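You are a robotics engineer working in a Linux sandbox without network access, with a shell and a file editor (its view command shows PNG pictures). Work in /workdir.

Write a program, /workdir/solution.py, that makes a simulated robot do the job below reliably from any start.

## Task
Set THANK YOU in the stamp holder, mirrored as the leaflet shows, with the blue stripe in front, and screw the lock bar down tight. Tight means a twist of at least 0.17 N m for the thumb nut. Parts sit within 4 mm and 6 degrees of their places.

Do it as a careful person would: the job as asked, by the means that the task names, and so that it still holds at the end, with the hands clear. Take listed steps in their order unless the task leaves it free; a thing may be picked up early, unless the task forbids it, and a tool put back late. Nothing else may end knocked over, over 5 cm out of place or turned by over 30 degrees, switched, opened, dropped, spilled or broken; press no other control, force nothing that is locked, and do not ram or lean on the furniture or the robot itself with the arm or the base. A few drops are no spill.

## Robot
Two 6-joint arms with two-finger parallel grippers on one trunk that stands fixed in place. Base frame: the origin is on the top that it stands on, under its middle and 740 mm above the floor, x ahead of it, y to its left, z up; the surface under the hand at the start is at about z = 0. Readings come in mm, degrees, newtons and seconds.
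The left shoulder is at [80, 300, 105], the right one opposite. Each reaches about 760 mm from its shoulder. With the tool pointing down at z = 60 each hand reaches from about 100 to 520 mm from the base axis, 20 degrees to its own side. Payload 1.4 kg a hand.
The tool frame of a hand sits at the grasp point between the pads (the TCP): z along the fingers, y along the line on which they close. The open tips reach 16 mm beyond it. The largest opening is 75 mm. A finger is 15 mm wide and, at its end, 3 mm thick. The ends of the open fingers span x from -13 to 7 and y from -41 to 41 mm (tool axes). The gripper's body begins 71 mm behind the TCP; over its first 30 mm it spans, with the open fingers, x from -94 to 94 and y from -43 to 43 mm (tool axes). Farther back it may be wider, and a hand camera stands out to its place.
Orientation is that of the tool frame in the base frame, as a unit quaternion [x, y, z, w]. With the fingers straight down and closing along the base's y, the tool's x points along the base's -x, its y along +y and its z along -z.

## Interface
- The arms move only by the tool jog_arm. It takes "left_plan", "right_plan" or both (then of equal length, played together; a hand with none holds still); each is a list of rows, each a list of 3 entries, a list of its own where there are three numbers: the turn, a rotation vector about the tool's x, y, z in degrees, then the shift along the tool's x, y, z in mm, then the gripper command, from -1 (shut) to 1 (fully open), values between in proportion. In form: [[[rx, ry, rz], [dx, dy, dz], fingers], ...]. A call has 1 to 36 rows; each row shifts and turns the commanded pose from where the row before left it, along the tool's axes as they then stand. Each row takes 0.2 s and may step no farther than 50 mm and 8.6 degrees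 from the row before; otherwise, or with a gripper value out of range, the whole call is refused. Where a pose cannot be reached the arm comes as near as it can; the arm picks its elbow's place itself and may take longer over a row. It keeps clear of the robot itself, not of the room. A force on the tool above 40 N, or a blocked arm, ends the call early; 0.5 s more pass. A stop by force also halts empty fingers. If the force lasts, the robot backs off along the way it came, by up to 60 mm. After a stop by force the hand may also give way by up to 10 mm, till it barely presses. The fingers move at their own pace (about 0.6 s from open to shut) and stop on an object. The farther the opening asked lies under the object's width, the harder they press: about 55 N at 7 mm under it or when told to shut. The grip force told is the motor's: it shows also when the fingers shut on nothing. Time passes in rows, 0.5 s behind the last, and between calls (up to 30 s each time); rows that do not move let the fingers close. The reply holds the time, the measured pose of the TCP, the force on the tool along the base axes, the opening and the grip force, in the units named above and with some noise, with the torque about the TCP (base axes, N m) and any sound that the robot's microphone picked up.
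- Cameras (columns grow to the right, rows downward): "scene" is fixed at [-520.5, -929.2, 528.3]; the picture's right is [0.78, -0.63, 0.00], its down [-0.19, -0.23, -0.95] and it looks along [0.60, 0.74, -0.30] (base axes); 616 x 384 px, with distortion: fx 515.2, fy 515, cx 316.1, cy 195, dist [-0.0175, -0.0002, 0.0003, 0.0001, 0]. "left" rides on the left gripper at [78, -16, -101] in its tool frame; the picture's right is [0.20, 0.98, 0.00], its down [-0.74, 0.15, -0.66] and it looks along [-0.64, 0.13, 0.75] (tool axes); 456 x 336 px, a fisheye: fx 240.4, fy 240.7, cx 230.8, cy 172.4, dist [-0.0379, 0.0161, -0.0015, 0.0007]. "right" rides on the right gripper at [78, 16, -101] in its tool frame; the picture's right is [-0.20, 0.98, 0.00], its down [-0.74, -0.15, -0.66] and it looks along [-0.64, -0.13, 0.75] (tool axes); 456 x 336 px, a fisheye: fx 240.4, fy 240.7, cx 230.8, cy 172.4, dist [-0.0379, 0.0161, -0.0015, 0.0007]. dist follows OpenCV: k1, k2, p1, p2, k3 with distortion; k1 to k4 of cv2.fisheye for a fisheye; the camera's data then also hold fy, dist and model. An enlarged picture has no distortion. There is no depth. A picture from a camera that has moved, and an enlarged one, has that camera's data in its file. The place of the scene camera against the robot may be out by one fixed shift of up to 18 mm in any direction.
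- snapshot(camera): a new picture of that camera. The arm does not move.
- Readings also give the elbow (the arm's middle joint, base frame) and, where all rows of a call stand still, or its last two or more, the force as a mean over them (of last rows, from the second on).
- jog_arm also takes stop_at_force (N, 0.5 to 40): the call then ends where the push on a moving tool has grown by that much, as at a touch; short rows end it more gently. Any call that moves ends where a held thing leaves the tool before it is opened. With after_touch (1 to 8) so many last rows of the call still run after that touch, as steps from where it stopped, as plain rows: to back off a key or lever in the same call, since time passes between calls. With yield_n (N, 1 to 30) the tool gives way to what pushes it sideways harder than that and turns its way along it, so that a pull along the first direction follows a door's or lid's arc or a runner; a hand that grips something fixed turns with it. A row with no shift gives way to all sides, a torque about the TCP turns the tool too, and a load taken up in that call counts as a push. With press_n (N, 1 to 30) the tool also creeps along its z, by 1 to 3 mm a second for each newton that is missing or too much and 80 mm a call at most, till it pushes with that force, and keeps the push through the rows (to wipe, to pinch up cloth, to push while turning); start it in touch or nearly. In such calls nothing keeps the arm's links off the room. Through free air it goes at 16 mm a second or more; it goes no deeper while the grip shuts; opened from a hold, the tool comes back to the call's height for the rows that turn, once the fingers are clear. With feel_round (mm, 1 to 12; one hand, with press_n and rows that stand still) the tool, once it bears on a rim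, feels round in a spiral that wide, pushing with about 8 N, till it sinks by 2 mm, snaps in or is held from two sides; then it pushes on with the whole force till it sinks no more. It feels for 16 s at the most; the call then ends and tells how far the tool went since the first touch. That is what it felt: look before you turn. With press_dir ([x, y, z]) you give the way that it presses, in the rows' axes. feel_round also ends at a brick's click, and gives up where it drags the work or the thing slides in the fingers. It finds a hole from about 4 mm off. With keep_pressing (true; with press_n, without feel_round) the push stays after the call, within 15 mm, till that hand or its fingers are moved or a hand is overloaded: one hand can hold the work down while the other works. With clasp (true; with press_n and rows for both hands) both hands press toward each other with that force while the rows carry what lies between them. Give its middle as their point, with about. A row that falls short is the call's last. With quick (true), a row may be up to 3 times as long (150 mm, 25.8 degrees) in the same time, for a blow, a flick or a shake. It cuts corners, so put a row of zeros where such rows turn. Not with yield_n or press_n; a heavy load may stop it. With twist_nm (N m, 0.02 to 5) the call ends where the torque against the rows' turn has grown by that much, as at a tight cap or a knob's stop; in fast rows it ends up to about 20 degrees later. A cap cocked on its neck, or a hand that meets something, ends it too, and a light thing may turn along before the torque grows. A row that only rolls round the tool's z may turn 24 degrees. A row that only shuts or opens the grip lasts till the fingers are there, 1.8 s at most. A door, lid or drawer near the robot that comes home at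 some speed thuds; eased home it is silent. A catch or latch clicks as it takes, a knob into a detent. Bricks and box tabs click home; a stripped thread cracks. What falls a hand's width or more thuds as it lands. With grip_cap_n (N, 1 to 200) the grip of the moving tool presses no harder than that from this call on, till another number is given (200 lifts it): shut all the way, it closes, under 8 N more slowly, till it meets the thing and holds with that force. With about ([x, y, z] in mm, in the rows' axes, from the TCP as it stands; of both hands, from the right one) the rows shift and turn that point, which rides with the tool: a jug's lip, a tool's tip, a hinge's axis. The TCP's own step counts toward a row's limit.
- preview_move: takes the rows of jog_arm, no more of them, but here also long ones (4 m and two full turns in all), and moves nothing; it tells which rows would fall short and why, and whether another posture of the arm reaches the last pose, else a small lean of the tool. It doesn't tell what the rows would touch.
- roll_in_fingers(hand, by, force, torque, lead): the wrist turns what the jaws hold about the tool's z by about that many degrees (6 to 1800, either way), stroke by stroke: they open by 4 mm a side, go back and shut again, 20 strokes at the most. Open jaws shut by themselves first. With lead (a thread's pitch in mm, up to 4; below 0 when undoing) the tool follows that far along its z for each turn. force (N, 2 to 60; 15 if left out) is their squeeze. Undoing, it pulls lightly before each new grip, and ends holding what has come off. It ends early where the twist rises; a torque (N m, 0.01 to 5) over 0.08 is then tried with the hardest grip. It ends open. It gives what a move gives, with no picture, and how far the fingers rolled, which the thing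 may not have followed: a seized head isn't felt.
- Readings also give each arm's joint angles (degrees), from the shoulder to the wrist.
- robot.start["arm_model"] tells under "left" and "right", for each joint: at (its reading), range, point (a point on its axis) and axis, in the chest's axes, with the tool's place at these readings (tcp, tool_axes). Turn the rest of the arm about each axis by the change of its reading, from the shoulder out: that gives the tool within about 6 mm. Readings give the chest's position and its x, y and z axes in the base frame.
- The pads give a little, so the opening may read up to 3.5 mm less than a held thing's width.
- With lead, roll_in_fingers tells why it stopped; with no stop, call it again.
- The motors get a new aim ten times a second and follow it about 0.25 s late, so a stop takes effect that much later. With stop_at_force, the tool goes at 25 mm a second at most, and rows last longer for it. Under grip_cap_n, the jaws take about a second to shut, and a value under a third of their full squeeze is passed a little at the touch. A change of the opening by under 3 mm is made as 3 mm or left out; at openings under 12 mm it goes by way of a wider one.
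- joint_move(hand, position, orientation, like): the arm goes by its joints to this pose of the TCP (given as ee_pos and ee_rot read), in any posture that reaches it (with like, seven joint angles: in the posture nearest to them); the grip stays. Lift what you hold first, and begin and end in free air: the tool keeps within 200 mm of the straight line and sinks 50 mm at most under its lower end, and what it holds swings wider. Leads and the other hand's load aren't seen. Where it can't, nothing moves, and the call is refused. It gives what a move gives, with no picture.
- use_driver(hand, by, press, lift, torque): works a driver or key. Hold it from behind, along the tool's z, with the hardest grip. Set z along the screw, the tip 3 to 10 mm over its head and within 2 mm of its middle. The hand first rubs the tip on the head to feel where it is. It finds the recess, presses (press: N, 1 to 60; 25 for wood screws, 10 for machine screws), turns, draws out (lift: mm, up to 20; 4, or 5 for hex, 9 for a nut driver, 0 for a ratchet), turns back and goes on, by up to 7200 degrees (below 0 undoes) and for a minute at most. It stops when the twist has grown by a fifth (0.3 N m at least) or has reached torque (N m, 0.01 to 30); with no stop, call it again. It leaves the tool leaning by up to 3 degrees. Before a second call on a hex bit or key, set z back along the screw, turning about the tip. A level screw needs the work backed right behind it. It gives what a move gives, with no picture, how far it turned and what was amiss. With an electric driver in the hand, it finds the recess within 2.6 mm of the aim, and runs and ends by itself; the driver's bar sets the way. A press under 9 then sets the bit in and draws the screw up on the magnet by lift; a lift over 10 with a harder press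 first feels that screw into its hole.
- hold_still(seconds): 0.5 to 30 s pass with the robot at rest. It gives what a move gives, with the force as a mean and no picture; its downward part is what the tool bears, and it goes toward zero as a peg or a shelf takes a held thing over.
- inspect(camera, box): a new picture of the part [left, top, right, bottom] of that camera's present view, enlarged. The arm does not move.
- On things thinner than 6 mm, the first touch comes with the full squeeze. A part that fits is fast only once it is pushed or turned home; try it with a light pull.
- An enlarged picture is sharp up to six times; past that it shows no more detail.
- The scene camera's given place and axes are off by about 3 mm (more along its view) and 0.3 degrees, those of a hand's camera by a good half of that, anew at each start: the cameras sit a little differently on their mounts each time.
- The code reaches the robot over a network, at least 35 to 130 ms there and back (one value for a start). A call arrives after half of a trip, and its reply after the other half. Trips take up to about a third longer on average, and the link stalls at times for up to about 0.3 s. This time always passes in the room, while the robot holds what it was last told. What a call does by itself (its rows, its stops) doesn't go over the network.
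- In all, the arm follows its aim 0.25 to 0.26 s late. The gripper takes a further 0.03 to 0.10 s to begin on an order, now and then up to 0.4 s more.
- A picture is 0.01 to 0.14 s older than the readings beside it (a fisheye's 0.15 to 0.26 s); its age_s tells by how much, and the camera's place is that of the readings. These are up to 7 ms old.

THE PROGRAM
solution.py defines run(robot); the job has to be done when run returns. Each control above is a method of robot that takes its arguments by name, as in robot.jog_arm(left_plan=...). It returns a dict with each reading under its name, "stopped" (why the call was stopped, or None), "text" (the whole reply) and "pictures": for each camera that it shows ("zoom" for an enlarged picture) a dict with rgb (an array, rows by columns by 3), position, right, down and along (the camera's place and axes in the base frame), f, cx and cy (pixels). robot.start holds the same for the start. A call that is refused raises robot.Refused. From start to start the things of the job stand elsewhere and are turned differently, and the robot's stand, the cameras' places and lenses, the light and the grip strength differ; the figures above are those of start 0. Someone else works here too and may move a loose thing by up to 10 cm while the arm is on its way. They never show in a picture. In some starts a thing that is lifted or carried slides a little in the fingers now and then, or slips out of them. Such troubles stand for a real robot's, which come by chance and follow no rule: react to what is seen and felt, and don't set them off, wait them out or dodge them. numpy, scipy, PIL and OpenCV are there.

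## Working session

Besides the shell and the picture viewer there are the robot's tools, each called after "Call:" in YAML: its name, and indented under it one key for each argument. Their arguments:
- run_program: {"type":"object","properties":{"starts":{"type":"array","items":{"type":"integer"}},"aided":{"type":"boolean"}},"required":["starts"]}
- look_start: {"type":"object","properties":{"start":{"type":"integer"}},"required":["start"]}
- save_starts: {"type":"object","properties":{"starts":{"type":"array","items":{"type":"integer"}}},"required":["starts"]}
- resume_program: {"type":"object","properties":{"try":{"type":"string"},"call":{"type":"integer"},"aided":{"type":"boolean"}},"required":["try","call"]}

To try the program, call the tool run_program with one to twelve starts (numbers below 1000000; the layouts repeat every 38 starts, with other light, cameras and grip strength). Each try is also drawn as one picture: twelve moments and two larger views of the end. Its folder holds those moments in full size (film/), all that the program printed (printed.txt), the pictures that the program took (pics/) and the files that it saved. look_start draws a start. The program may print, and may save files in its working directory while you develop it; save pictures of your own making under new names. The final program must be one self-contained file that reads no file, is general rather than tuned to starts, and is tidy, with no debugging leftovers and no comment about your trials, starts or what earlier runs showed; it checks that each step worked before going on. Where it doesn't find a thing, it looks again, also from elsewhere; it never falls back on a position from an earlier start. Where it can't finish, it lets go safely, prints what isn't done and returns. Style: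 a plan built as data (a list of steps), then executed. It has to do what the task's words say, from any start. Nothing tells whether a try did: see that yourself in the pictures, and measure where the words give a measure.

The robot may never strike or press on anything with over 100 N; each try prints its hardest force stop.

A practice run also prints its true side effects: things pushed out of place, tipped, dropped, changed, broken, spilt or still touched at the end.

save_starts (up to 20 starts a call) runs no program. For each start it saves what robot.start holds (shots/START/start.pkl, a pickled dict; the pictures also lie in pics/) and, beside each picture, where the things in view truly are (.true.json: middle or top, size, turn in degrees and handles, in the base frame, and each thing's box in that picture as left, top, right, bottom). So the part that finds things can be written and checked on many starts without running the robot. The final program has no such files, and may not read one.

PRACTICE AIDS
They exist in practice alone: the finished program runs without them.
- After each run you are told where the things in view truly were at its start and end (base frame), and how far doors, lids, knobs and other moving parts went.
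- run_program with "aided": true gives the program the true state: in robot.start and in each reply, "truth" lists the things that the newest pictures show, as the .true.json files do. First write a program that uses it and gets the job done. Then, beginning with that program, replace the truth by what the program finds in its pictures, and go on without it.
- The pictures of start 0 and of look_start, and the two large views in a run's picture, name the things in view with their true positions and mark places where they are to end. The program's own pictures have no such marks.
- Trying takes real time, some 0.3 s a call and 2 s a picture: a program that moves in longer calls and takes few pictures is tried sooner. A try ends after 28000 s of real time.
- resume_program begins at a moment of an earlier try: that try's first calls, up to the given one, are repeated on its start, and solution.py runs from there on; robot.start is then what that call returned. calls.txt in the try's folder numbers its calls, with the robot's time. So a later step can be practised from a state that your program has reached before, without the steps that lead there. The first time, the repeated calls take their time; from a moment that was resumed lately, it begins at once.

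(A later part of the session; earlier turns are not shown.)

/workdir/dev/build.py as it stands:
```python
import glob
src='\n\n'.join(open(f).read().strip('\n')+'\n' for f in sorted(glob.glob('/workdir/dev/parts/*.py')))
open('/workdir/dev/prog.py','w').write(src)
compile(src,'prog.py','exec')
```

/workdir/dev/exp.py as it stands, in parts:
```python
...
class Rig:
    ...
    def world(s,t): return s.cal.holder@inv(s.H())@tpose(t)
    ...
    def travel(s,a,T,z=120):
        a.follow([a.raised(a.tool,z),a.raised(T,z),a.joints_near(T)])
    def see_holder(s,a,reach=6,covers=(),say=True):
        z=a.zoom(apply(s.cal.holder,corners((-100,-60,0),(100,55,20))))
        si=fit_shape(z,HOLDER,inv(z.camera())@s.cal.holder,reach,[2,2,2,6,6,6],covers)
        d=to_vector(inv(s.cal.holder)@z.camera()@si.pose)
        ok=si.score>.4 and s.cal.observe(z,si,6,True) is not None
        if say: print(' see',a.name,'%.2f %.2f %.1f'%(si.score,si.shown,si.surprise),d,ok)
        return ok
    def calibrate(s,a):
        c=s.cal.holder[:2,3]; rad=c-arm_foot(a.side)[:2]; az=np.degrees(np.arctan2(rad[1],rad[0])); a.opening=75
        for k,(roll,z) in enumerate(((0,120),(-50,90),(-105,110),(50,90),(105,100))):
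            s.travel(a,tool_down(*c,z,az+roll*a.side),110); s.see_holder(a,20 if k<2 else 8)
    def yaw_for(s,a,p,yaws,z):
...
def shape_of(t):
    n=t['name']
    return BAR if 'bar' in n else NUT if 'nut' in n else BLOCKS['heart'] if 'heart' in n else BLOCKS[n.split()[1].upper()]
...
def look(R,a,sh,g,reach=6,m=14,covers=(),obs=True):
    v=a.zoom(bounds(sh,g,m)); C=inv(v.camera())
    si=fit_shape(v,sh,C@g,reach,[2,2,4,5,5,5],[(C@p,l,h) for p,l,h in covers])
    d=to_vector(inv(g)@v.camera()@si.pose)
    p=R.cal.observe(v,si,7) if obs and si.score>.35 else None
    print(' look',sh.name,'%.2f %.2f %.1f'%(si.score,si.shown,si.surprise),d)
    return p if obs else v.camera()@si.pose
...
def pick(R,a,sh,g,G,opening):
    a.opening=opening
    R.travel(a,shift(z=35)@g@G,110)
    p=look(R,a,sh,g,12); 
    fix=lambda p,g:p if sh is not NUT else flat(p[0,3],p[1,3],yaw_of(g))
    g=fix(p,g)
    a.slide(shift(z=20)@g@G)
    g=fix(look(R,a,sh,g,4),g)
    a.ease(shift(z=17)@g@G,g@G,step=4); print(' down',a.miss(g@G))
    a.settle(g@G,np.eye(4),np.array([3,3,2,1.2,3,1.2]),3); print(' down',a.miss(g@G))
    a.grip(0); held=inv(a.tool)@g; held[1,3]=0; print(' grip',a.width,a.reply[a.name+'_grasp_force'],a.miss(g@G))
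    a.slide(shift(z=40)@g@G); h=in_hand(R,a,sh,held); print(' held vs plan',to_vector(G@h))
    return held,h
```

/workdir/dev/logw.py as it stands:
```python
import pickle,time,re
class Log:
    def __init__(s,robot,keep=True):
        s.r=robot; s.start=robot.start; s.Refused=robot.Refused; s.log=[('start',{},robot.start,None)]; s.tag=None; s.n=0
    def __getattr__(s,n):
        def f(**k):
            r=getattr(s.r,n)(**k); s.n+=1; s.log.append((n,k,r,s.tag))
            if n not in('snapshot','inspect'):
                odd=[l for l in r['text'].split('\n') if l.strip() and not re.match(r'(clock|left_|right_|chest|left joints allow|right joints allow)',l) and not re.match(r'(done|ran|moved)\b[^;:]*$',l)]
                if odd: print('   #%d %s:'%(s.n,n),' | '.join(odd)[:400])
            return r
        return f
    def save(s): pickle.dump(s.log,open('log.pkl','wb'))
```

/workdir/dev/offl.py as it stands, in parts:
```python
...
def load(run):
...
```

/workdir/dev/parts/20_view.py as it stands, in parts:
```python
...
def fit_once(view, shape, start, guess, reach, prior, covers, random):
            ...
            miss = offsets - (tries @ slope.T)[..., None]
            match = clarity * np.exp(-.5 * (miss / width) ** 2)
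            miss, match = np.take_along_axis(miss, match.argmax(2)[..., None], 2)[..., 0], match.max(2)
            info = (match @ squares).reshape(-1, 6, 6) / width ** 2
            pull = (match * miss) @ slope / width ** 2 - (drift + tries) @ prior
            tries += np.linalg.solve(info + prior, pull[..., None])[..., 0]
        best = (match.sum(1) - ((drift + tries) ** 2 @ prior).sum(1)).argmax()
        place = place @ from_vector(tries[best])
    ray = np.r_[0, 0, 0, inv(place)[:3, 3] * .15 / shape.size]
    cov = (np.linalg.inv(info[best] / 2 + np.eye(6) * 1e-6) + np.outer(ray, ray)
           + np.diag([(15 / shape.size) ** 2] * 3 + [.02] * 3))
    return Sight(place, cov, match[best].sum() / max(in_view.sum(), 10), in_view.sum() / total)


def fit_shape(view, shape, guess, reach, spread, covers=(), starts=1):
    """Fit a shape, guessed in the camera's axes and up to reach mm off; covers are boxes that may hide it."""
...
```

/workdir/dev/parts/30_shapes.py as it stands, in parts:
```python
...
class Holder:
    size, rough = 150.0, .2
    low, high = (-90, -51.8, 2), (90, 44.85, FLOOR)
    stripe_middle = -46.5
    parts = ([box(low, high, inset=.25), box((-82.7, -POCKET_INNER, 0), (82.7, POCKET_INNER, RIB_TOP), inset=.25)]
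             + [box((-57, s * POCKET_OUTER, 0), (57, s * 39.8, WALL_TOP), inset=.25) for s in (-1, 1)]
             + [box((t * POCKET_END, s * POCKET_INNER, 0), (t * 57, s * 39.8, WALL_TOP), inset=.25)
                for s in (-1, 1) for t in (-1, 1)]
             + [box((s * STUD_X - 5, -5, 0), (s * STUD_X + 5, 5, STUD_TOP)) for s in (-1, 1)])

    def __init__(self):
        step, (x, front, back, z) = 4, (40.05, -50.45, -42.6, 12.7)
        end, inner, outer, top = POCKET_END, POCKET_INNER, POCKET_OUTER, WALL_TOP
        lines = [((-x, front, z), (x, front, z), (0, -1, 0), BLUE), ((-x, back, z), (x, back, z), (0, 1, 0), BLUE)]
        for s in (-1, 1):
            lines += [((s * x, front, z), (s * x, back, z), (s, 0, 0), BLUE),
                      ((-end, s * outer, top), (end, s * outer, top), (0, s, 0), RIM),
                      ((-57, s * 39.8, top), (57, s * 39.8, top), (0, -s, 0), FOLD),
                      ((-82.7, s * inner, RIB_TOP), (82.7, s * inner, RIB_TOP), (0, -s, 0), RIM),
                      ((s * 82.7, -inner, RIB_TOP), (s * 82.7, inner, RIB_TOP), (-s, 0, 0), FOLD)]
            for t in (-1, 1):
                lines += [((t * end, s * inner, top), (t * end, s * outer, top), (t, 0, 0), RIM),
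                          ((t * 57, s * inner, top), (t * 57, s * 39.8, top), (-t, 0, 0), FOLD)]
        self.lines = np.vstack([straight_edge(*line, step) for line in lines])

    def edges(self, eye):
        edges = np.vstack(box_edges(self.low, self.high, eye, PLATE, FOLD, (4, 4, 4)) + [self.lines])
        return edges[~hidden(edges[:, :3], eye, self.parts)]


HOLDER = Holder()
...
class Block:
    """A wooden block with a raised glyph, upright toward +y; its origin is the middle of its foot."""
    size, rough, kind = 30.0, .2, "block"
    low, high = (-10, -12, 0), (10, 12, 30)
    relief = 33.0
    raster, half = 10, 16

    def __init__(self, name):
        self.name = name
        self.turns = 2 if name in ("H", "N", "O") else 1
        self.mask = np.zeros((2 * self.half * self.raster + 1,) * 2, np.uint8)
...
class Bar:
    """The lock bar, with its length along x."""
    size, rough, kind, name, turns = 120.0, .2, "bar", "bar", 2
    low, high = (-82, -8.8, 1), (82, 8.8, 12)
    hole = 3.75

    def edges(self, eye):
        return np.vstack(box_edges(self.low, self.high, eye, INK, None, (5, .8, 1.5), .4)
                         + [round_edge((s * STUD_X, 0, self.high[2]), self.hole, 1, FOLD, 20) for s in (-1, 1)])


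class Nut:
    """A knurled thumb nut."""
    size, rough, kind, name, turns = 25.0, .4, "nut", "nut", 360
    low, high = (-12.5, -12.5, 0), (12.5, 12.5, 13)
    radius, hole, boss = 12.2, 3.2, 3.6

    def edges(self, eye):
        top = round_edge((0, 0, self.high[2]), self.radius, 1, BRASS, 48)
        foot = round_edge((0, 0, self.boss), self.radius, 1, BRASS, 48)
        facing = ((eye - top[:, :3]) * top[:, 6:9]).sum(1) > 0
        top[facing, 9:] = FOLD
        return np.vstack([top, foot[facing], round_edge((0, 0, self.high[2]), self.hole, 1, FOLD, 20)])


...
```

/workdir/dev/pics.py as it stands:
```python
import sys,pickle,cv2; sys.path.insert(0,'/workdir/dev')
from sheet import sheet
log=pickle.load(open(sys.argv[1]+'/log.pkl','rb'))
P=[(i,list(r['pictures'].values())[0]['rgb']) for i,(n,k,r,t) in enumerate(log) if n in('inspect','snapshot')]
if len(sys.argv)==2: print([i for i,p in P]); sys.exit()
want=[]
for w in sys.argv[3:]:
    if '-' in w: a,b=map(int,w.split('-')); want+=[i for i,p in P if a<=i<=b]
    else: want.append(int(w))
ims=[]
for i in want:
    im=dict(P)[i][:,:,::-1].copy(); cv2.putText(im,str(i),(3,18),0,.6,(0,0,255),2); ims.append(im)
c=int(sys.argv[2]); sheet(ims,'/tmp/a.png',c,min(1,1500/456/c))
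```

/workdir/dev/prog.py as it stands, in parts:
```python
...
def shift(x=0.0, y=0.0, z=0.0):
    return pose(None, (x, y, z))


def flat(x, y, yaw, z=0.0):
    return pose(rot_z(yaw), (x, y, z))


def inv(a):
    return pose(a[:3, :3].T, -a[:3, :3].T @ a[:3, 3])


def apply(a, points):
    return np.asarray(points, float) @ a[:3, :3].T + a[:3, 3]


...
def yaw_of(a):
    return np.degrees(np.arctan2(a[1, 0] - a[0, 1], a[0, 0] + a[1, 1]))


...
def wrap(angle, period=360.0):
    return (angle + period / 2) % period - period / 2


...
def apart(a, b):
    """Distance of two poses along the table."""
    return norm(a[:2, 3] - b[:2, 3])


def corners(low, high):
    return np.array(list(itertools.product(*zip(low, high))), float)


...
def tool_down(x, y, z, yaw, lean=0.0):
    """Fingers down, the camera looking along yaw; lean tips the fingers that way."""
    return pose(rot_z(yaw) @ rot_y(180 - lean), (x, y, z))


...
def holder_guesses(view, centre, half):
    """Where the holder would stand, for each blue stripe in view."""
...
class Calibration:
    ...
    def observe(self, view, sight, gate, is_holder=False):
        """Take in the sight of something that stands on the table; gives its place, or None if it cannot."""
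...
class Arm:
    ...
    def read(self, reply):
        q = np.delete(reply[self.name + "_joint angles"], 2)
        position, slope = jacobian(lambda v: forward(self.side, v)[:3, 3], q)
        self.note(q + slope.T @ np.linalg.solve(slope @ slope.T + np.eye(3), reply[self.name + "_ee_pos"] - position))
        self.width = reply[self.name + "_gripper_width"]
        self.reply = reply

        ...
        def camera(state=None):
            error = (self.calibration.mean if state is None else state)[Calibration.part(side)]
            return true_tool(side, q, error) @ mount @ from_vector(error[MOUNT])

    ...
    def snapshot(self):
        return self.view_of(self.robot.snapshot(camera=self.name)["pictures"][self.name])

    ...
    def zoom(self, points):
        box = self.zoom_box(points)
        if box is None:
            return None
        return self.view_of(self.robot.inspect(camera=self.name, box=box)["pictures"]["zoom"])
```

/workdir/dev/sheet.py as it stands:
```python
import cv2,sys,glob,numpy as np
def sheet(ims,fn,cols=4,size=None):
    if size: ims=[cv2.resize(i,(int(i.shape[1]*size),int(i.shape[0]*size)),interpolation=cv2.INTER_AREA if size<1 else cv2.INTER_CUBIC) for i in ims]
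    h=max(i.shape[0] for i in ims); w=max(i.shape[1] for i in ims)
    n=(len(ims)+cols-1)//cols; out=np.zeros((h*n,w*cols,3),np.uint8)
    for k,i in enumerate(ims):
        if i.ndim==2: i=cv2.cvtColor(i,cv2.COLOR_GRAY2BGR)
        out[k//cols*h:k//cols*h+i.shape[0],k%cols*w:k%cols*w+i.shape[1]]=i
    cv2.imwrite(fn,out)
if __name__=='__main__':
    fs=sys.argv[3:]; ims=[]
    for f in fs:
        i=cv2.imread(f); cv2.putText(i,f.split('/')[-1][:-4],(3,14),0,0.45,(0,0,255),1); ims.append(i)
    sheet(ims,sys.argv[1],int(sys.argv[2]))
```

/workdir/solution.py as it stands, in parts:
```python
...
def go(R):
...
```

```bash
cd /workdir/dev; python - <<'E'
s=open('/workdir/dev/parts/20_view.py').read()
s=s.replace('''inv(place)[:3, 3] * .15 / shape.size]
    cov = (np.linalg.inv(info[best] / 2 + np.eye(6) * 1e-6) + np.outer(ray, ray)
           + np.diag([(15 / shape.size) ** 2] * 3 + [.02] * 3))''','''inv(place)[:3, 3] * shape.depth_error]
    cov = (np.linalg.inv(info[best] / 2 + np.eye(6) * 1e-6) + np.outer(ray, ray)
           + np.diag(np.r_[shape.turn_error, .14, .14, .14] ** 2))''')
open('/workdir/dev/parts/20_view.py','w').write(s)
s=open('/workdir/dev/parts/30_shapes.py').read()
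s=s.replace("    size, rough = 150.0, .2\n","    rough, depth_error, turn_error = .2, .001, (.1, .1, .1)\n")
s=s.replace('    size, rough, kind = 30.0, .2, "block"','    rough, depth_error, turn_error = .2, .005, (.5, .5, .5)')
s=s.replace('    size, rough, kind, name, turns = 120.0, .2, "bar", "bar", 2','    name, turns = "bar", 2\n    rough, depth_error, turn_error = .2, .012, (2.5, 1, .2)')
s=s.replace('    size, rough, kind, name, turns = 25.0, .4, "nut", "nut", 360','    name, turns = "nut", 360\n    rough, depth_error, turn_error = .4, .01, (2, 2, 1000)')
s=s.replace("(-82, -8.8, 1), (82, 8.8, 12)","(-82.2, -8.75, 0), (82.2, 8.75, 12)").replace("(5, .8, 1.5), .4)","(5, .8, 1.5), .7)")
open('/workdir/dev/parts/30_shapes.py','w').write(s)
s=open('exp.py').read()
s=s.replace("si=fit_shape(v,sh,C@g,reach,[2,2,4,5,5,5],[(C@p,l,h) for p,l,h in covers])","si=fit_shape(v,sh,C@g,reach,[2,2,4,5,5,5],[(C@p,l,h) for p,l,h in covers],starts=4)")
s=s.replace('''        for k,(roll,z) in enumerate(((0,120),(-50,90),(-105,110),(50,90),(105,100))):
            s.travel(a,tool_down(*c,z,az+roll*a.side),110); s.see_holder(a,20 if k<2 else 8)''','''        for k,(roll,z) in enumerate(((0,120),(-70,90),(70,90))):
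            s.travel(a,tool_down(*c,z,az+roll*a.side),110)
            if k==0:
                v=a.zoom(apply(s.cal.holder,corners((-140,-100,0),(140,100,20))))
                sis=[fit_shape(v,HOLDER,inv(v.camera())@g,12,[4,4,4,10,10,20],starts=3) for g in holder_guesses(v,c,150)]
                si=max(sis,key=lambda si:si.score); s.cal.observe(v,si,6,True); print('first',si.score,si.surprise)
            else: s.see_holder(a,12)''')
s=s.replace("si=fit_shape(z,HOLDER,inv(z.camera())@s.cal.holder,reach,[2,2,2,6,6,6],covers)","si=fit_shape(z,HOLDER,inv(z.camera())@s.cal.holder,reach,[2,2,2,6,6,6],covers,starts=3)")
s+='''
def quiet(go):
    def run(robot):
        import contextlib,traceback
        with open('out.txt','w') as f, contextlib.redirect_stdout(f):
            R=Rig(robot)
            try: go(R)
            except Exception: traceback.print_exc(file=f)
            finally: R.r.save()
    return run
'''
s=s.replace("    p=look(R,a,sh,g,12); \n","""    R.r.snapshot(camera=a.name); n=[t for t in R.r.log[-1][2]['truth'] if 'block' in t['name'] or 'bar' in t['name'] or 'nut' in t['name']]
    n=min([R.world(t) for t in n if shape_of(t) is sh],key=lambda p:apart(p,g))
    if apart(n,g)>10: print('moved'); g=flat(n[0,3],n[1,3],yaw_of(g)+wrap(yaw_of(n)-yaw_of(g),360/sh.turns)); R.travel(a,shift(z=35)@g@G,70)
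    p=look(R,a,sh,g,12)
""")
open('exp.py','w').write(s)
s=open('../solution.py').read()
a=s.index("def run"); b=s.index("def go")
open('../solution.py','w').write(s[:a]+s[b:]+"run=quiet(go)\n")
E
python build.py
```

```text
(no output)
```

Call:
run_program:
  starts: [9,21,2]
  aided: true

```text
start 9: the program ran to its end; ended at 134 s after 67 calls; force stops 0; side effects: none; picture: runs/025_start9/film.png
truly, at the start (base frame, mm): stamp holder middle [261.0, 19.0, 21.0], turned -97.0 degrees; letter t block middle [416.0, -83.0, 17.0], turned -168.0 degrees; letter h block middle [111.0, 135.0, 17.0], turned -26.0 degrees; letter a block middle [225.0, -119.0, 17.0], turned 112.0 degrees; letter n block middle [408.0, 246.0, 17.0], turned -119.0 degrees; letter k block middle [338.0, 182.0, 17.0], turned 64.0 degrees; heart block middle [292.0, 154.0, 17.0], turned -97.0 degrees; letter y block middle [404.0, -142.0, 17.0], turned -178.0 degrees; letter o block middle [43.0, -104.0, 17.0], turned 117.0 degrees; letter u block middle [254.0, 196.0, 17.0], turned 127.0 degrees; heart block middle [109.0, 51.0, 17.0], turned -7.0 degrees; lock bar middle [391.0, 30.0, 6.0], turned 57.0 degrees; thumb nut middle [356.0, -221.0, 7.0], turned 26.0 degrees; thumb nut middle [123.0, -119.0, 7.0], turned -177.0 degrees; lantern post middle [385.0, -333.0, 80.0], turned 90.0 degrees; letter v block middle [275.0, 315.0, 17.0], turned -89.0 degrees
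truly, at the end (base frame, mm): stamp holder middle [261.0, 19.0, 21.0], turned -97.0 degrees; letter t block middle [416.0, -83.0, 17.0], turned -168.0 degrees; letter a block middle [225.0, -119.0, 17.0], turned 112.0 degrees; letter n block middle [408.0, 246.0, 17.0], turned -119.0 degrees; letter k block middle [338.0, 182.0, 17.0], turned 64.0 degrees; heart block middle [292.0, 154.0, 17.0], turned -97.0 degrees; letter y block middle [404.0, -142.0, 17.0], turned -178.0 degrees; letter o block middle [43.0, -104.0, 17.0], turned 117.0 degrees; letter u block middle [254.0, 196.0, 17.0], turned 127.0 degrees; heart block middle [109.0, 51.0, 17.0], turned -7.0 degrees; lock bar middle [263.0, 16.0, 48.0], turned -97.0 degrees; thumb nut middle [356.0, -221.0, 7.0], turned 26.0 degrees; thumb nut middle [123.0, -119.0, 7.0], turned -177.0 degrees; letter l block middle [210.0, -195.0, 17.0], turned -97.0 degrees; doily panel middle [235.0, -437.0, 59.0], turned 0.0 degrees; doily panel middle [235.0, -399.0, 59.0], turned 0.0 degrees

start 21: the program ran to its end; ended at 249 s after 95 calls; force stops 0; side effects: none; picture: runs/025_start21/film.png
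truly, at the start (base frame, mm): stamp holder middle [286.0, -40.0, 21.0], turned -90.0 degrees; letter t block middle [431.0, 91.0, 17.0], turned -140.0 degrees; letter h block middle [171.0, -64.0, 17.0], turned -17.0 degrees; letter a block middle [324.0, 99.0, 17.0], turned 23.0 degrees; letter n block middle [360.0, -9.0, 17.0], turned 179.0 degrees; letter k block middle [55.0, 154.0, 17.0], turned -73.0 degrees; heart block middle [173.0, -137.0, 17.0], turned 44.0 degrees; letter y block middle [102.0, -41.0, 17.0], turned -139.0 degrees; letter o block middle [177.0, 80.0, 17.0], turned 22.0 degrees; letter u block middle [184.0, -201.0, 17.0], turned -99.0 degrees; heart block middle [178.0, 8.0, 17.0], turned 0.0 degrees; lock bar middle [429.0, -76.0, 6.0], turned -70.0 degrees; thumb nut middle [248.0, 102.0, 7.0], turned 164.0 degrees; thumb nut middle [127.0, -126.0, 7.0], turned -83.0 degrees; lantern post middle [385.0, -433.0, 80.0], turned 90.0 degrees; letter e block middle [275.0, -295.0, 17.0], turned -87.0 degrees
truly, at the end (base frame, mm): stamp holder middle [287.0, -40.0, 21.0], turned -90.0 degrees; letter t block middle [431.0, 91.0, 17.0], turned -140.0 degrees; letter h block middle [171.0, -64.0, 17.0], turned -17.0 degrees; letter a block middle [324.0, 99.0, 17.0], turned 23.0 degrees; letter n block middle [360.0, -9.0, 17.0], turned 179.0 degrees; letter k block middle [55.0, 154.0, 17.0], turned -73.0 degrees; heart block middle [174.0, -138.0, 17.0], turned 44.0 degrees; letter y block middle [102.0, -41.0, 17.0], turned -139.0 degrees; letter o block middle [177.0, 80.0, 17.0], turned 22.0 degrees; letter u block middle [184.0, -201.0, 17.0], turned -99.0 degrees; heart block middle [178.0, 8.0, 17.0], turned 0.0 degrees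; lock bar middle [320.0, -37.0, 29.0], turned 87.0 degrees; thumb nut middle [248.0, 102.0, 7.0], turned 164.0 degrees; thumb nut middle [244.0, -95.0, 26.0], turned 79.0 degrees; doily panel middle [235.0, -461.0, 59.0], turned 0.0 degrees; doily panel middle [235.0, -499.0, 59.0], turned 0.0 degrees
truly, parts that move: pink mailer right lid wing turns from 90 (shut) to 0 (open) degrees: 0 at the start, 0 to 0 on the way, 0 at the end; pink mailer right back ear turns from 90 (shut) to 0 (open) degrees: 0 at the start, 0 to 0 on the way, 0 at the end

start 2: the program ran to its end; ended at 230 s after 87 calls; force stops 0; side effects: lantern rack was pushed out of place; stamp nut1 is still touched; picture: runs/025_start2/film.png
truly, at the start (base frame, mm): stamp holder middle [331.0, 49.0, 21.0], turned -81.0 degrees; letter t block middle [348.0, -326.0, 17.0], turned 63.0 degrees; letter h block middle [395.0, 299.0, 17.0], turned 131.0 degrees; letter a block middle [392.0, -115.0, 17.0], turned -168.0 degrees; letter n block middle [233.0, -80.0, 17.0], turned -108.0 degrees; letter k block middle [424.0, 151.0, 17.0], turned 38.0 degrees; heart block middle [168.0, 145.0, 17.0], turned -86.0 degrees; letter y block middle [455.0, -190.0, 17.0], turned 177.0 degrees; letter o block middle [149.0, -134.0, 17.0], turned 48.0 degrees; letter u block middle [197.0, -13.0, 17.0], turned -86.0 degrees; heart block middle [200.0, 311.0, 17.0], turned 57.0 degrees; lock bar middle [464.0, -40.0, 6.0], turned 87.0 degrees; thumb nut middle [481.0, 75.0, 7.0], turned 62.0 degrees; thumb nut middle [282.0, -99.0, 7.0], turned 132.0 degrees; lantern post middle [435.0, -383.0, 80.0], turned 90.0 degrees; letter v block middle [325.0, 265.0, 17.0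], turned -89.0 degrees
truly, at the end (base frame, mm): stamp holder middle [280.0, -433.0, 108.0], turned 147.0 degrees; letter t block middle [330.0, -335.0, 17.0], turned 60.0 degrees; letter h block middle [395.0, 299.0, 17.0], turned 131.0 degrees; letter a block middle [348.0, -170.0, 17.0], turned -164.0 degrees; letter n block middle [233.0, -80.0, 17.0], turned -108.0 degrees; letter k block middle [424.0, 151.0, 17.0], turned 38.0 degrees; heart block middle [168.0, 145.0, 17.0], turned -86.0 degrees; letter y block middle [461.0, -202.0, 17.0], turned -165.0 degrees; letter o block middle [149.0, -134.0, 17.0], turned 48.0 degrees; letter u block middle [197.0, -13.0, 17.0], turned -86.0 degrees; heart block middle [200.0, 311.0, 17.0], turned 57.0 degrees; lock bar middle [281.0, -438.0, 110.0], turned -33.0 degrees; thumb nut middle [481.0, 75.0, 7.0], turned 62.0 degrees; thumb nut middle [261.0, -423.0, 178.0], turned -110.0 degrees; doily panel middle [209.0, -487.0, 59.0], turned 13.0 degrees; doily panel middle [219.0, -523.0, 59.0], turned 13.0 degrees
truly, parts that move: pink mailer right back ear turns from 90 (shut) to 0 (open) degrees: 0 at the start, 0 to 0 on the way, 0 at the end
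```

```bash
cd /workdir/runs; for r in 025_*; do echo == $r; grep -v "^holder\|^ see [lr]" $r/out.txt | cut -c1-330; done
```

```text
== 025_start2
first 0.6314569262981159 1.122454964714702
first 0.655644572448264 2.4653574550730237
bar right 6.0
 look bar 0.60 0.91 2.5 [-3.96 -1.06  0.51  4.93 -0.82 -2.98]
 look bar 0.58 0.91 2.1 [-2.23 -1.33 -0.06  1.31 -0.85 -2.3 ]
 down [ 0.2   0.04  0.21  1.22 -0.74 -0.67]
 down [-0.06 -0.26 -0.02  0.09  0.17 -0.91]
 grip 16.7 57.8 [-0.08 -0.26 -0.03 -0.01  0.28 -0.87]
 hand bar 0.59 0.59 [ 0.67 -0.34 -0.13 -1.84  0.75  1.93] w 16.7
 held vs plan [ 0.61 -0.08 -0.18 -1.64  0.75  1.11]
 see 0.54 0.72 1.7 [ 0.18  0.03 -0.11 -0.02 -0.53  1.03]
 hand bar 0.47 0.59 [ 0.14 -0.14  0.08 -0.14 -0.2   0.19] w 16.7
 see 0.53 0.72 1.8 [ 0.43  0.12 -0.09 -0.44 -0.26  0.4 ]
 hand bar 0.49 0.59 [ 0.13 -0.1   0.02  0.   -0.17  0.09] w 16.7
 settle True [-0.04  0.19 -0.16  0.06 -0.18 -0.14]
 see 0.52 0.71 2.0 [ 0.37  0.1  -0.03  0.09 -0.3   0.71]
 in [ 0.11  0.17 -0.13 -0.12  0.32 -1.22] [ 0.25 -0.08 -0.14  0.11 -0.08 -0.13]
 hand bar 0.53 0.60 [-0.21  0.15 -0.05 -0.09 -0.07  0.32] w 16.7
 in [-0.25  0.47 -0.14 -0.32 -0.76 -0.86]

right_elbow: [168.0, -171.1, 323.0]
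right joints allow a turn about the tool's z of: [170.0, -70.0]
chest position: [-0.1, -0.2, 104.9]
chest axes: [[1.0, 0.0, 0.0], [0.0, 1.0, 0.0], [0.0, 0.0, 1.0]]
 see 0.52 0.72 1.7 [-0.31 -0.19  0.02 -0.29 -0.25 -0.08]
 look bar 0.59 0.59 0.0 [-0.    0.58  0.05  1.81 -0.42 -0.35]
nut right 2.808881875403941 1
 look nut 0.72 1.00 0.0 [ 0.05 -0.06 -0.    2.95 -2.33  0.01]
 look nut 0.72 1.00 0.0 [-0.02 -0.09 -0.    0.52  0.28  0.05]
 down [ 0.05 -0.29  0.1  -0.72 -0.56 -1.52]
 down [ 0.05 -0.03 -0.01 -0.1  -1.35 -0.42]
 grip 23.8 58.1 [ 0.06 -0.11 -0.11 -0.49 -0.17 -0.63]
 hand nut 0.74 0.83 [-0.26 -0.54 -0.    0.17  0.28  0.08] w 23.8
 held vs plan [-0.2  -0.43 -0.11 -0.36  0.28 -0.55]
 see 0.63 0.59 2.0 [ 0.29  0.3  -0.   -0.75  1.48 -0.79]
 hand nut 0.68 0.83 [-0.08  0.05 -0.   -0.26  0.22 -0.02] w 23.8
 see 0.63 0.57 1.9 [ 0.36  0.35  0.01 -0.92  0.72 -0.18]
 hand nut 0.71 0.83 [-0.01  0.21 -0.   -0.13 -0.03  0.07] w 23.8
 settle True [ 0.33  0.67 -0.99  0.09 -0.25 -0.56]
 see 0.63 0.68 2.3 [ 0.08  0.34  0.05 -0.08  0.42 -1.13]
 in [ 0.06 -0.96 -0.64  1.32 -0.97  7.1 ] [ 0.47  0.84  0.27 -0.26  0.03 -0.41]
 hand nut 0.73 0.83 [-0.15 -0.45 -0.    0.03  0.07  0.28] w 23.8
   #79 roll_in_fingers: fingers rolled: 360.0 | strokes: 6
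 roll 194.3 None [ 0.65 -0.33  0.88  1.22 -3.77 -5.04] 38.1 [0.04, 0.0, 0.03]
   #81 roll_in_fingers: fingers rolled: 143.0 | strokes: 4 | stopped: the twist at the wrist rose to the torque asked for
 roll 221.3 the twist at the wrist rose to the torque asked for [  0.72  -0.02  32.29  -0.36   1.38 -12.81] 37.1 [-0.03, 0.04, -0.03]
== 025_start21
first 0.65428746140667 1.4259597442984056
first 0.49917501181529306 1.2402952311090047
bar right 8.0
 look bar 0.57 1.00 0.5 [-0.67 -0.48 -0.06 -0.19  0.4   0.12]
 look bar 0.56 0.93 0.6 [ 0.47  0.33 -0.12 -0.09  0.51  1.31]
 down [-0.1  -0.06 -0.07  2.21  0.82 -2.05]
 down [-0.   -0.2  -0.05  0.26  0.   -0.17]
 grip 16.4 54.0 [-0.01 -0.19 -0.06  0.37  0.03 -0.17]
 hand bar 0.58 0.65 [ 0.58 -1.49  0.53 -1.01 -0.38 -0.84] w 16.4
 held vs plan [ 0.57 -1.3   0.47 -0.71 -0.38 -1.01]
 see 0.48 0.58 1.9 [ 0.49  0.15  0.29 -0.64 -0.88  0.13]
 hand bar 0.54 0.66 [ 0.94 -0.14  0.02 -0.03 -0.06 -0.23] w 16.4
 see 0.44 0.61 2.2 [ 0.32  0.25 -0.28  1.07  0.85  0.4 ]
 hand bar 0.55 0.67 [ 0.16 -0.12  0.03  0.18  0.05 -0.16] w 16.4
 settle False [-0.33  0.16 -0.05  1.04  0.07 -0.68]
 see 0.49 0.62 0.7 [ 0.11  0.14 -0.07  0.17 -0.03  0.08]
 in [-0.6  -0.83 -0.05  1.53 -1.8   7.03] [ 0.35  0.72  0.61 -0.33 -0.01  0.04]
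 hand bar 0.54 0.67 [-0.08 -0.13 -0.03  0.1   0.04  0.2 ] w 16.4
 in [-0.75 -0.88 -0.06  1.83 -1.22  6.97]

right_elbow: [136.2, -195.1, 345.2]
right joints allow a turn about the tool's z of: [160.0, -80.0]
chest position: [-0.1, -0.0, 104.8]
chest axes: [[1.0, 0.0, 0.0], [0.0, 1.0, 0.0], [0.0, 0.0, 1.0]]
 see 0.45 0.67 1.2 [-0.07 -0.29 -0.01  0.01 -0.19 -0.16]
 look bar 0.61 0.52 0.0 [ 0.35  0.5  -0.93  3.72 -0.65 21.46]
nut right 15 1
 look nut 0.70 1.00 0.1 [-0.26  0.01 -0.   -0.58 -0.94 -0.23]
 look nut 0.72 1.00 0.1 [-0.12  0.1   0.   -0.05 -0.07  0.05]
 down [ 0.06 -0.06  0.13 -0.02 -0.13 -1.13]
 down [ 0.06 -0.06  0.13 -0.02 -0.13 -1.13]
 grip 23.8 54.1 [ 0.05 -0.06  0.01  0.03  0.33 -1.12]
 hand nut 0.74 0.84 [-0.3  -0.43  0.    0.11 -0.28 -0.  ] w 23.8
 held vs plan [-0.26 -0.38  0.01  0.12 -0.28 -1.13]
 see 0.55 0.61 2.5 [ 0.58  0.55 -0.08 -1.57  0.62 -0.36]
 hand nut 0.77 0.81 [ 0.19  0.71 -0.   -0.75 -0.01  1.1 ] w 23.8
 see 0.57 0.66 2.5 [ 0.69  0.46  0.   -0.29  0.53 -0.53]
 hand nut 0.76 0.81 [ 0.04  0.24 -0.   -0.27  0.04  0.46] w 23.8
 settle False [-0.12 -0.79 -0.01 -0.96  0.33 11.8 ]
 see 0.53 0.58 2.2 [ 0.79  0.41  0.01 -0.6   0.81  0.19]
 in [-0.02 -1.23 -0.01 -1.99  0.67 19.48] [ 0.2   2.33  1.47 -2.63  0.01 -0.1 ]
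 hand nut 0.77 0.81 [-0.08  0.49 -0.    0.01 -0.02  0.04] w 23.8
   #89 roll_in_fingers: fingers rolled: 100.0 | strokes: 2 | stopped: the grip shut on nothing
 roll 239.1 the grip shut on nothing [-0.47 -0.93 77.21  8.5   7.86 11.19] 0.0 [-0.01, 0.0, -0.02]
== 025_start9
first 0.5172977934394627 2.270124605041633
first 0.5776420063377098 2.5544312998616285
bar left 8.0
 look bar 0.59 1.00 0.5 [ 1.08  0.25 -0.17  1.78  0.91  0.  ]
 look bar 0.59 1.00 0.7 [ 1.61 -0.3  -0.08 -0.23  0.29 -0.15]
 down [ 0.3  -0.21  0.01 -0.71 -0.36 -2.51]
 down [ 0.07 -0.24 -0.18 -0.45  0.18 -0.46]
 grip 16.6 55.0 [ 0.12 -0.24 -0.17 -0.33 -0.02 -0.55]
 hand bar 0.59 0.73 [-0.35 -0.78 -0.23 -0.09 -0.45 -0.87] w 16.6
 held vs plan [-0.24 -0.54 -0.4  -0.51 -0.44 -1.42]
 see 0.47 0.66 1.8 [ 0.15  0.08 -0.12  0.99 -1.24  0.18]
 hand bar 0.56 0.73 [ 0.99 -0.43 -0.09 -0.18  0.46 -0.41] w 16.6
 see 0.47 0.64 1.7 [ 0.1   0.02  0.23 -0.89  0.53  0.38]
 hand bar 0.56 0.74 [0.91 0.37 0.09 0.05 0.03 0.47] w 16.6
 settle True [ 0.07  0.05 -0.09  0.47 -0.44 -0.7 ]
 see 0.47 0.64 0.7 [ 0.06 -0.04  0.12  0.03  0.21 -0.12]
 in [ 0.44 -0.68 -0.3   2.33 -0.14  7.55] [ 0.3  -0.04  0.08 -0.05 -0.01  0.09]
 hand bar 0.56 0.74 [ 0.79  0.28  0.07 -0.04  0.01  0.5 ] w 16.6
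 in [ 1.19 -0.37 -0.13  3.1  -0.4   7.84]
.1]
right_elbow: [53.8, -295.9, 368.3]
left joints allow a turn about the tool's z of: [80.0, -160.0]
chest position: [0.0, -0.0, 105.0]
chest axes: [[1.0, 0.0, 0.0], [0.0, 1.0, 0.0], [0.0, 0.0, 1.0]]
 see 0.49 0.65 0.6 [-0.01  0.01  0.05  0.18  0.3  -0.16]
 look bar 0.29 0.95 0.0 [-0.26 -0.03  0.01  2.1   2.29 -1.76]
nut left 11.47315247094356 -1
 look nut 0.67 1.00 0.6 [-0.08 -0.52 -0.    3.79  1.41  1.28]
 look nut 0.66 1.00 0.2 [ 0.08 -0.4  -0.   -1.24  0.52  0.27]
   #67 jog_arm: left hand out of reach, approached as far as the arm can: row 15 (row 15: the arm would meet the robot's body; short by 7.0 mm and 1.0 degrees)
Traceback (most recent call last):
  File "/workdir/dev/exp.py", line 100, in run
    try: go(R)
         ~~^^^
  File "solution.py", line 33, in go
    G=tool_down(0,0,20,0); h0,held=pick(R,a,NUT,g,G,50)
                                   ~~~~^^^^^^^^^^^^^^^^
  File "/workdir/dev/exp.py", line 89, in pick
    a.ease(shift(z=17)@g@G,g@G,step=4); print(' down',a.miss(g@G))
    ~~~~~~^^^^^^^^^^^^^^^^^^^^^^^^^^^^
  File "/workdir/dev/prog.py", line 798, in ease
    self.jiggle(path, **options)
    ~~~~~~~~~~~^^^^^^^^^^^^^^^^^
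  File "/workdir/dev/prog.py", line 787, in jiggle
    self.send(aims + [self.resting(path[-1], 1)])
    ~~~~~~~~~^^^^^^^^^^^^^^^^^^^^^^^^^^^^^^^^^^^^
  File "/workdir/dev/prog.py", line 742, in send
    self.jog(rows[k:k + CALL_ROWS], **options)
    ~~~~~~~~^^^^^^^^^^^^^^^^^^^^^^^^^^^^^^^^^^
  File "/workdir/dev/prog.py", line 728, in jog
    raise Interrupted(self.reply["stopped"] or "out of reach")
prog.Interrupted: out of reach
```

```bash
cd /workdir/runs; for r in 025_start2 025_start9 025_start21; do python /workdir/dev/pics.py $r; done; python - <<'E'
import pickle
log=pickle.load(open('/workdir/runs/025_start2/log.pkl','rb'))
for i,(n,k,r,t) in enumerate(log):
    if n=='roll_in_fingers': print(i,k,[l for l in r['text'].split('\n') if not l.startswith(('left','chest'))], [ (t['name'],t['centre'],t['yaw']) for t in r.get('truth') or [] if 'nut' in t['name'] or 'bar' in t['name']])
    if n=='inspect' and i>55: print(i,[ (t['name'],t['centre'],t['yaw'],t['tilt']) for t in r.get('truth') or [] if 'nut' in t['name'] or 'bar' in t['name'] or 'holder' in t['name']])
E
```

```text
[6, 7, 8, 9, 10, 11, 15, 17, 19, 22, 24, 26, 29, 30, 32, 37, 40, 41, 43, 44, 49, 51, 54, 55, 57, 58, 61, 68, 70, 71, 73, 74, 76, 78, 80, 82, 86]
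[6, 7, 8, 9, 10, 11, 15, 17, 20, 24, 26, 28, 31, 32, 34, 40, 43, 44, 46, 47, 51, 54, 58, 59, 62, 63, 66]
[6, 7, 8, 9, 14, 17, 19, 23, 26, 28, 32, 33, 35, 42, 44, 45, 47, 48, 56, 58, 61, 62, 65, 66, 68, 72, 74, 75, 77, 78, 85, 88, 90, 93]
58 [('stamp holder', [331.0, 49.0, 21.0], -81.0, 0), ('lock bar', [334.0, 49.0, 24.0], 99.0, 0), ('thumb nut', [481.0, 75.0, 7.0], 62.0, 0), ('thumb nut', [282.0, -99.0, 7.0], 132.0, 0)]
61 [('stamp holder', [331.0, 49.0, 21.0], -81.0, 0), ('lock bar', [334.0, 49.0, 24.0], 99.0, 0), ('thumb nut', [481.0, 75.0, 7.0], 62.0, 0), ('thumb nut', [282.0, -99.0, 7.0], 132.0, 0)]
68 [('stamp holder', [331.0, 49.0, 21.0], -81.0, 0), ('lock bar', [334.0, 49.0, 24.0], 99.0, 0), ('thumb nut', [481.0, 75.0, 7.0], 62.0, 0), ('thumb nut', [285.0, -98.0, 46.0], 132.0, 0)]
70 [('stamp holder', [331.0, 49.0, 21.0], -81.0, 0), ('lock bar', [334.0, 49.0, 24.0], 99.0, 0), ('thumb nut', [481.0, 75.0, 7.0], 62.0, 0), ('thumb nut', [346.0, -20.0, 62.0], 134.0, 0)]
71 [('stamp holder', [331.0, 49.0, 21.0], -81.0, 0), ('lock bar', [334.0, 49.0, 24.0], 99.0, 0), ('thumb nut', [481.0, 75.0, 7.0], 62.0, 0), ('thumb nut', [346.0, -20.0, 62.0], 134.0, 0)]
73 [('stamp holder', [331.0, 49.0, 21.0], -81.0, 0), ('lock bar', [334.0, 49.0, 24.0], 99.0, 0), ('thumb nut', [481.0, 75.0, 7.0], 62.0, 0), ('thumb nut', [346.0, -22.0, 49.0], 134.0, 1)]
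74 [('stamp holder', [331.0, 49.0, 21.0], -81.0, 0), ('lock bar', [334.0, 49.0, 24.0], 99.0, 0), ('thumb nut', [481.0, 75.0, 7.0], 62.0, 0), ('thumb nut', [346.0, -22.0, 49.0], 134.0, 1)]
76 [('stamp holder', [331.0, 49.0, 21.0], -81.0, 0), ('lock bar', [334.0, 49.0, 24.0], 99.0, 0), ('thumb nut', [481.0, 75.0, 7.0], 62.0, 0), ('thumb nut', [345.0, -21.0, 49.0], 133.0, 0)]
78 [('stamp holder', [331.0, 49.0, 21.0], -81.0, 0), ('lock bar', [334.0, 49.0, 24.0], 99.0, 0), ('thumb nut', [481.0, 75.0, 7.0], 62.0, 0), ('thumb nut', [346.0, -21.0, 49.0], 133.0, 1)]
79 {'hand': 'right', 'by': 360, 'lead': 1.0, 'torque': 0.25, 'force': 15} ['clock: 194.3', 'right_ee_pos: [350.9, -27.8, 54.9]', 'right_ee_rot: [-0.366, 0.93, 0.005, -0.012]', 'right_force: [-1.2, -1.6, 0.0]', 'right_mean force: [-1.41, -0.83, -0.91]', 'right_ft_torque: [0.04, 0.0, 0.03]', 'right_gripper_width: 38.1', 'right_grasp_force: 0.1', 'right_joint angles: [42.7, 41.5, 0.0, 64.2, 75.4, 89.0, -0.3]', 'right_elbow: [202.9, -167.9, 302.9]', 'fingers rolled: 360.0', 'strokes: 6'] [('lock bar', [334.0, 50.0, 24.0], 99.0), ('thumb nut', [481.0, 75.0, 7.0], 62.0), ('thumb nut', [345.0, -20.0, 42.0], 150.0)]
80 [('stamp holder', [331.0, 49.0, 21.0], -81.0, 0), ('lock bar', [334.0, 50.0, 24.0], 99.0, 0), ('thumb nut', [481.0, 75.0, 7.0], 62.0, 0), ('thumb nut', [345.0, -20.0, 42.0], 150.0, 0)]
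81 {'hand': 'right', 'by': 1800, 'lead': 1.0, 'torque': 0.25, 'force': 15} ['clock: 221.3', 'right_ee_pos: [345.7, -25.9, 47.3]', 'right_ee_rot: [-0.604, 0.797, 0.008, -0.015]', 'right_force: [1.9, 1.4, 0.8]', 'right_mean force: [0.99, 1.4, 0.61]', 'right_ft_torque: [-0.03, 0.04, -0.03]', 'right_gripper_width: 37.1', 'right_grasp_force: 0.1', 'right_joint angles: [46.3, 39.9, 0.0, 68.5, 73.1, 88.9, -28.1]', 'right_elbow: [190.9, -163.0, 307.0]', 'fingers rolled: 143.0', 'strokes: 4', 'stopped: the twist at the wrist rose to the torque asked for'] [('lock bar', [334.0, 49.0, 24.0], 98.0), ('thumb nut', [481.0, 75.0, 7.0], 62.0), ('thumb nut', [344.0, -20.0, 41.0], 3.0)]
82 [('stamp holder', [330.0, 49.0, 21.0], -82.0, 0), ('lock bar', [334.0, 49.0, 24.0], 98.0, 0), ('thumb nut', [481.0, 75.0, 7.0], 62.0, 0), ('thumb nut', [344.0, -20.0, 41.0], 3.0, 0)]
86 [('stamp holder', [330.0, 50.0, 26.0], -82.0, 3), ('lock bar', [334.0, 51.0, 30.0], 98.0, 5), ('thumb nut', [481.0, 75.0, 7.0], 62.0, 0), ('thumb nut', [343.0, -17.0, 50.0], 3.0, 3)]
```

```bash
cd /workdir/runs; python /workdir/dev/pics.py 025_start2 4 49 51 55 70 76 78 80 82; cp /tmp/a.png /tmp/b.png;  python /workdir/dev/pics.py 025_start9 4 46 51 54 59
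```

```text
(no output)
```

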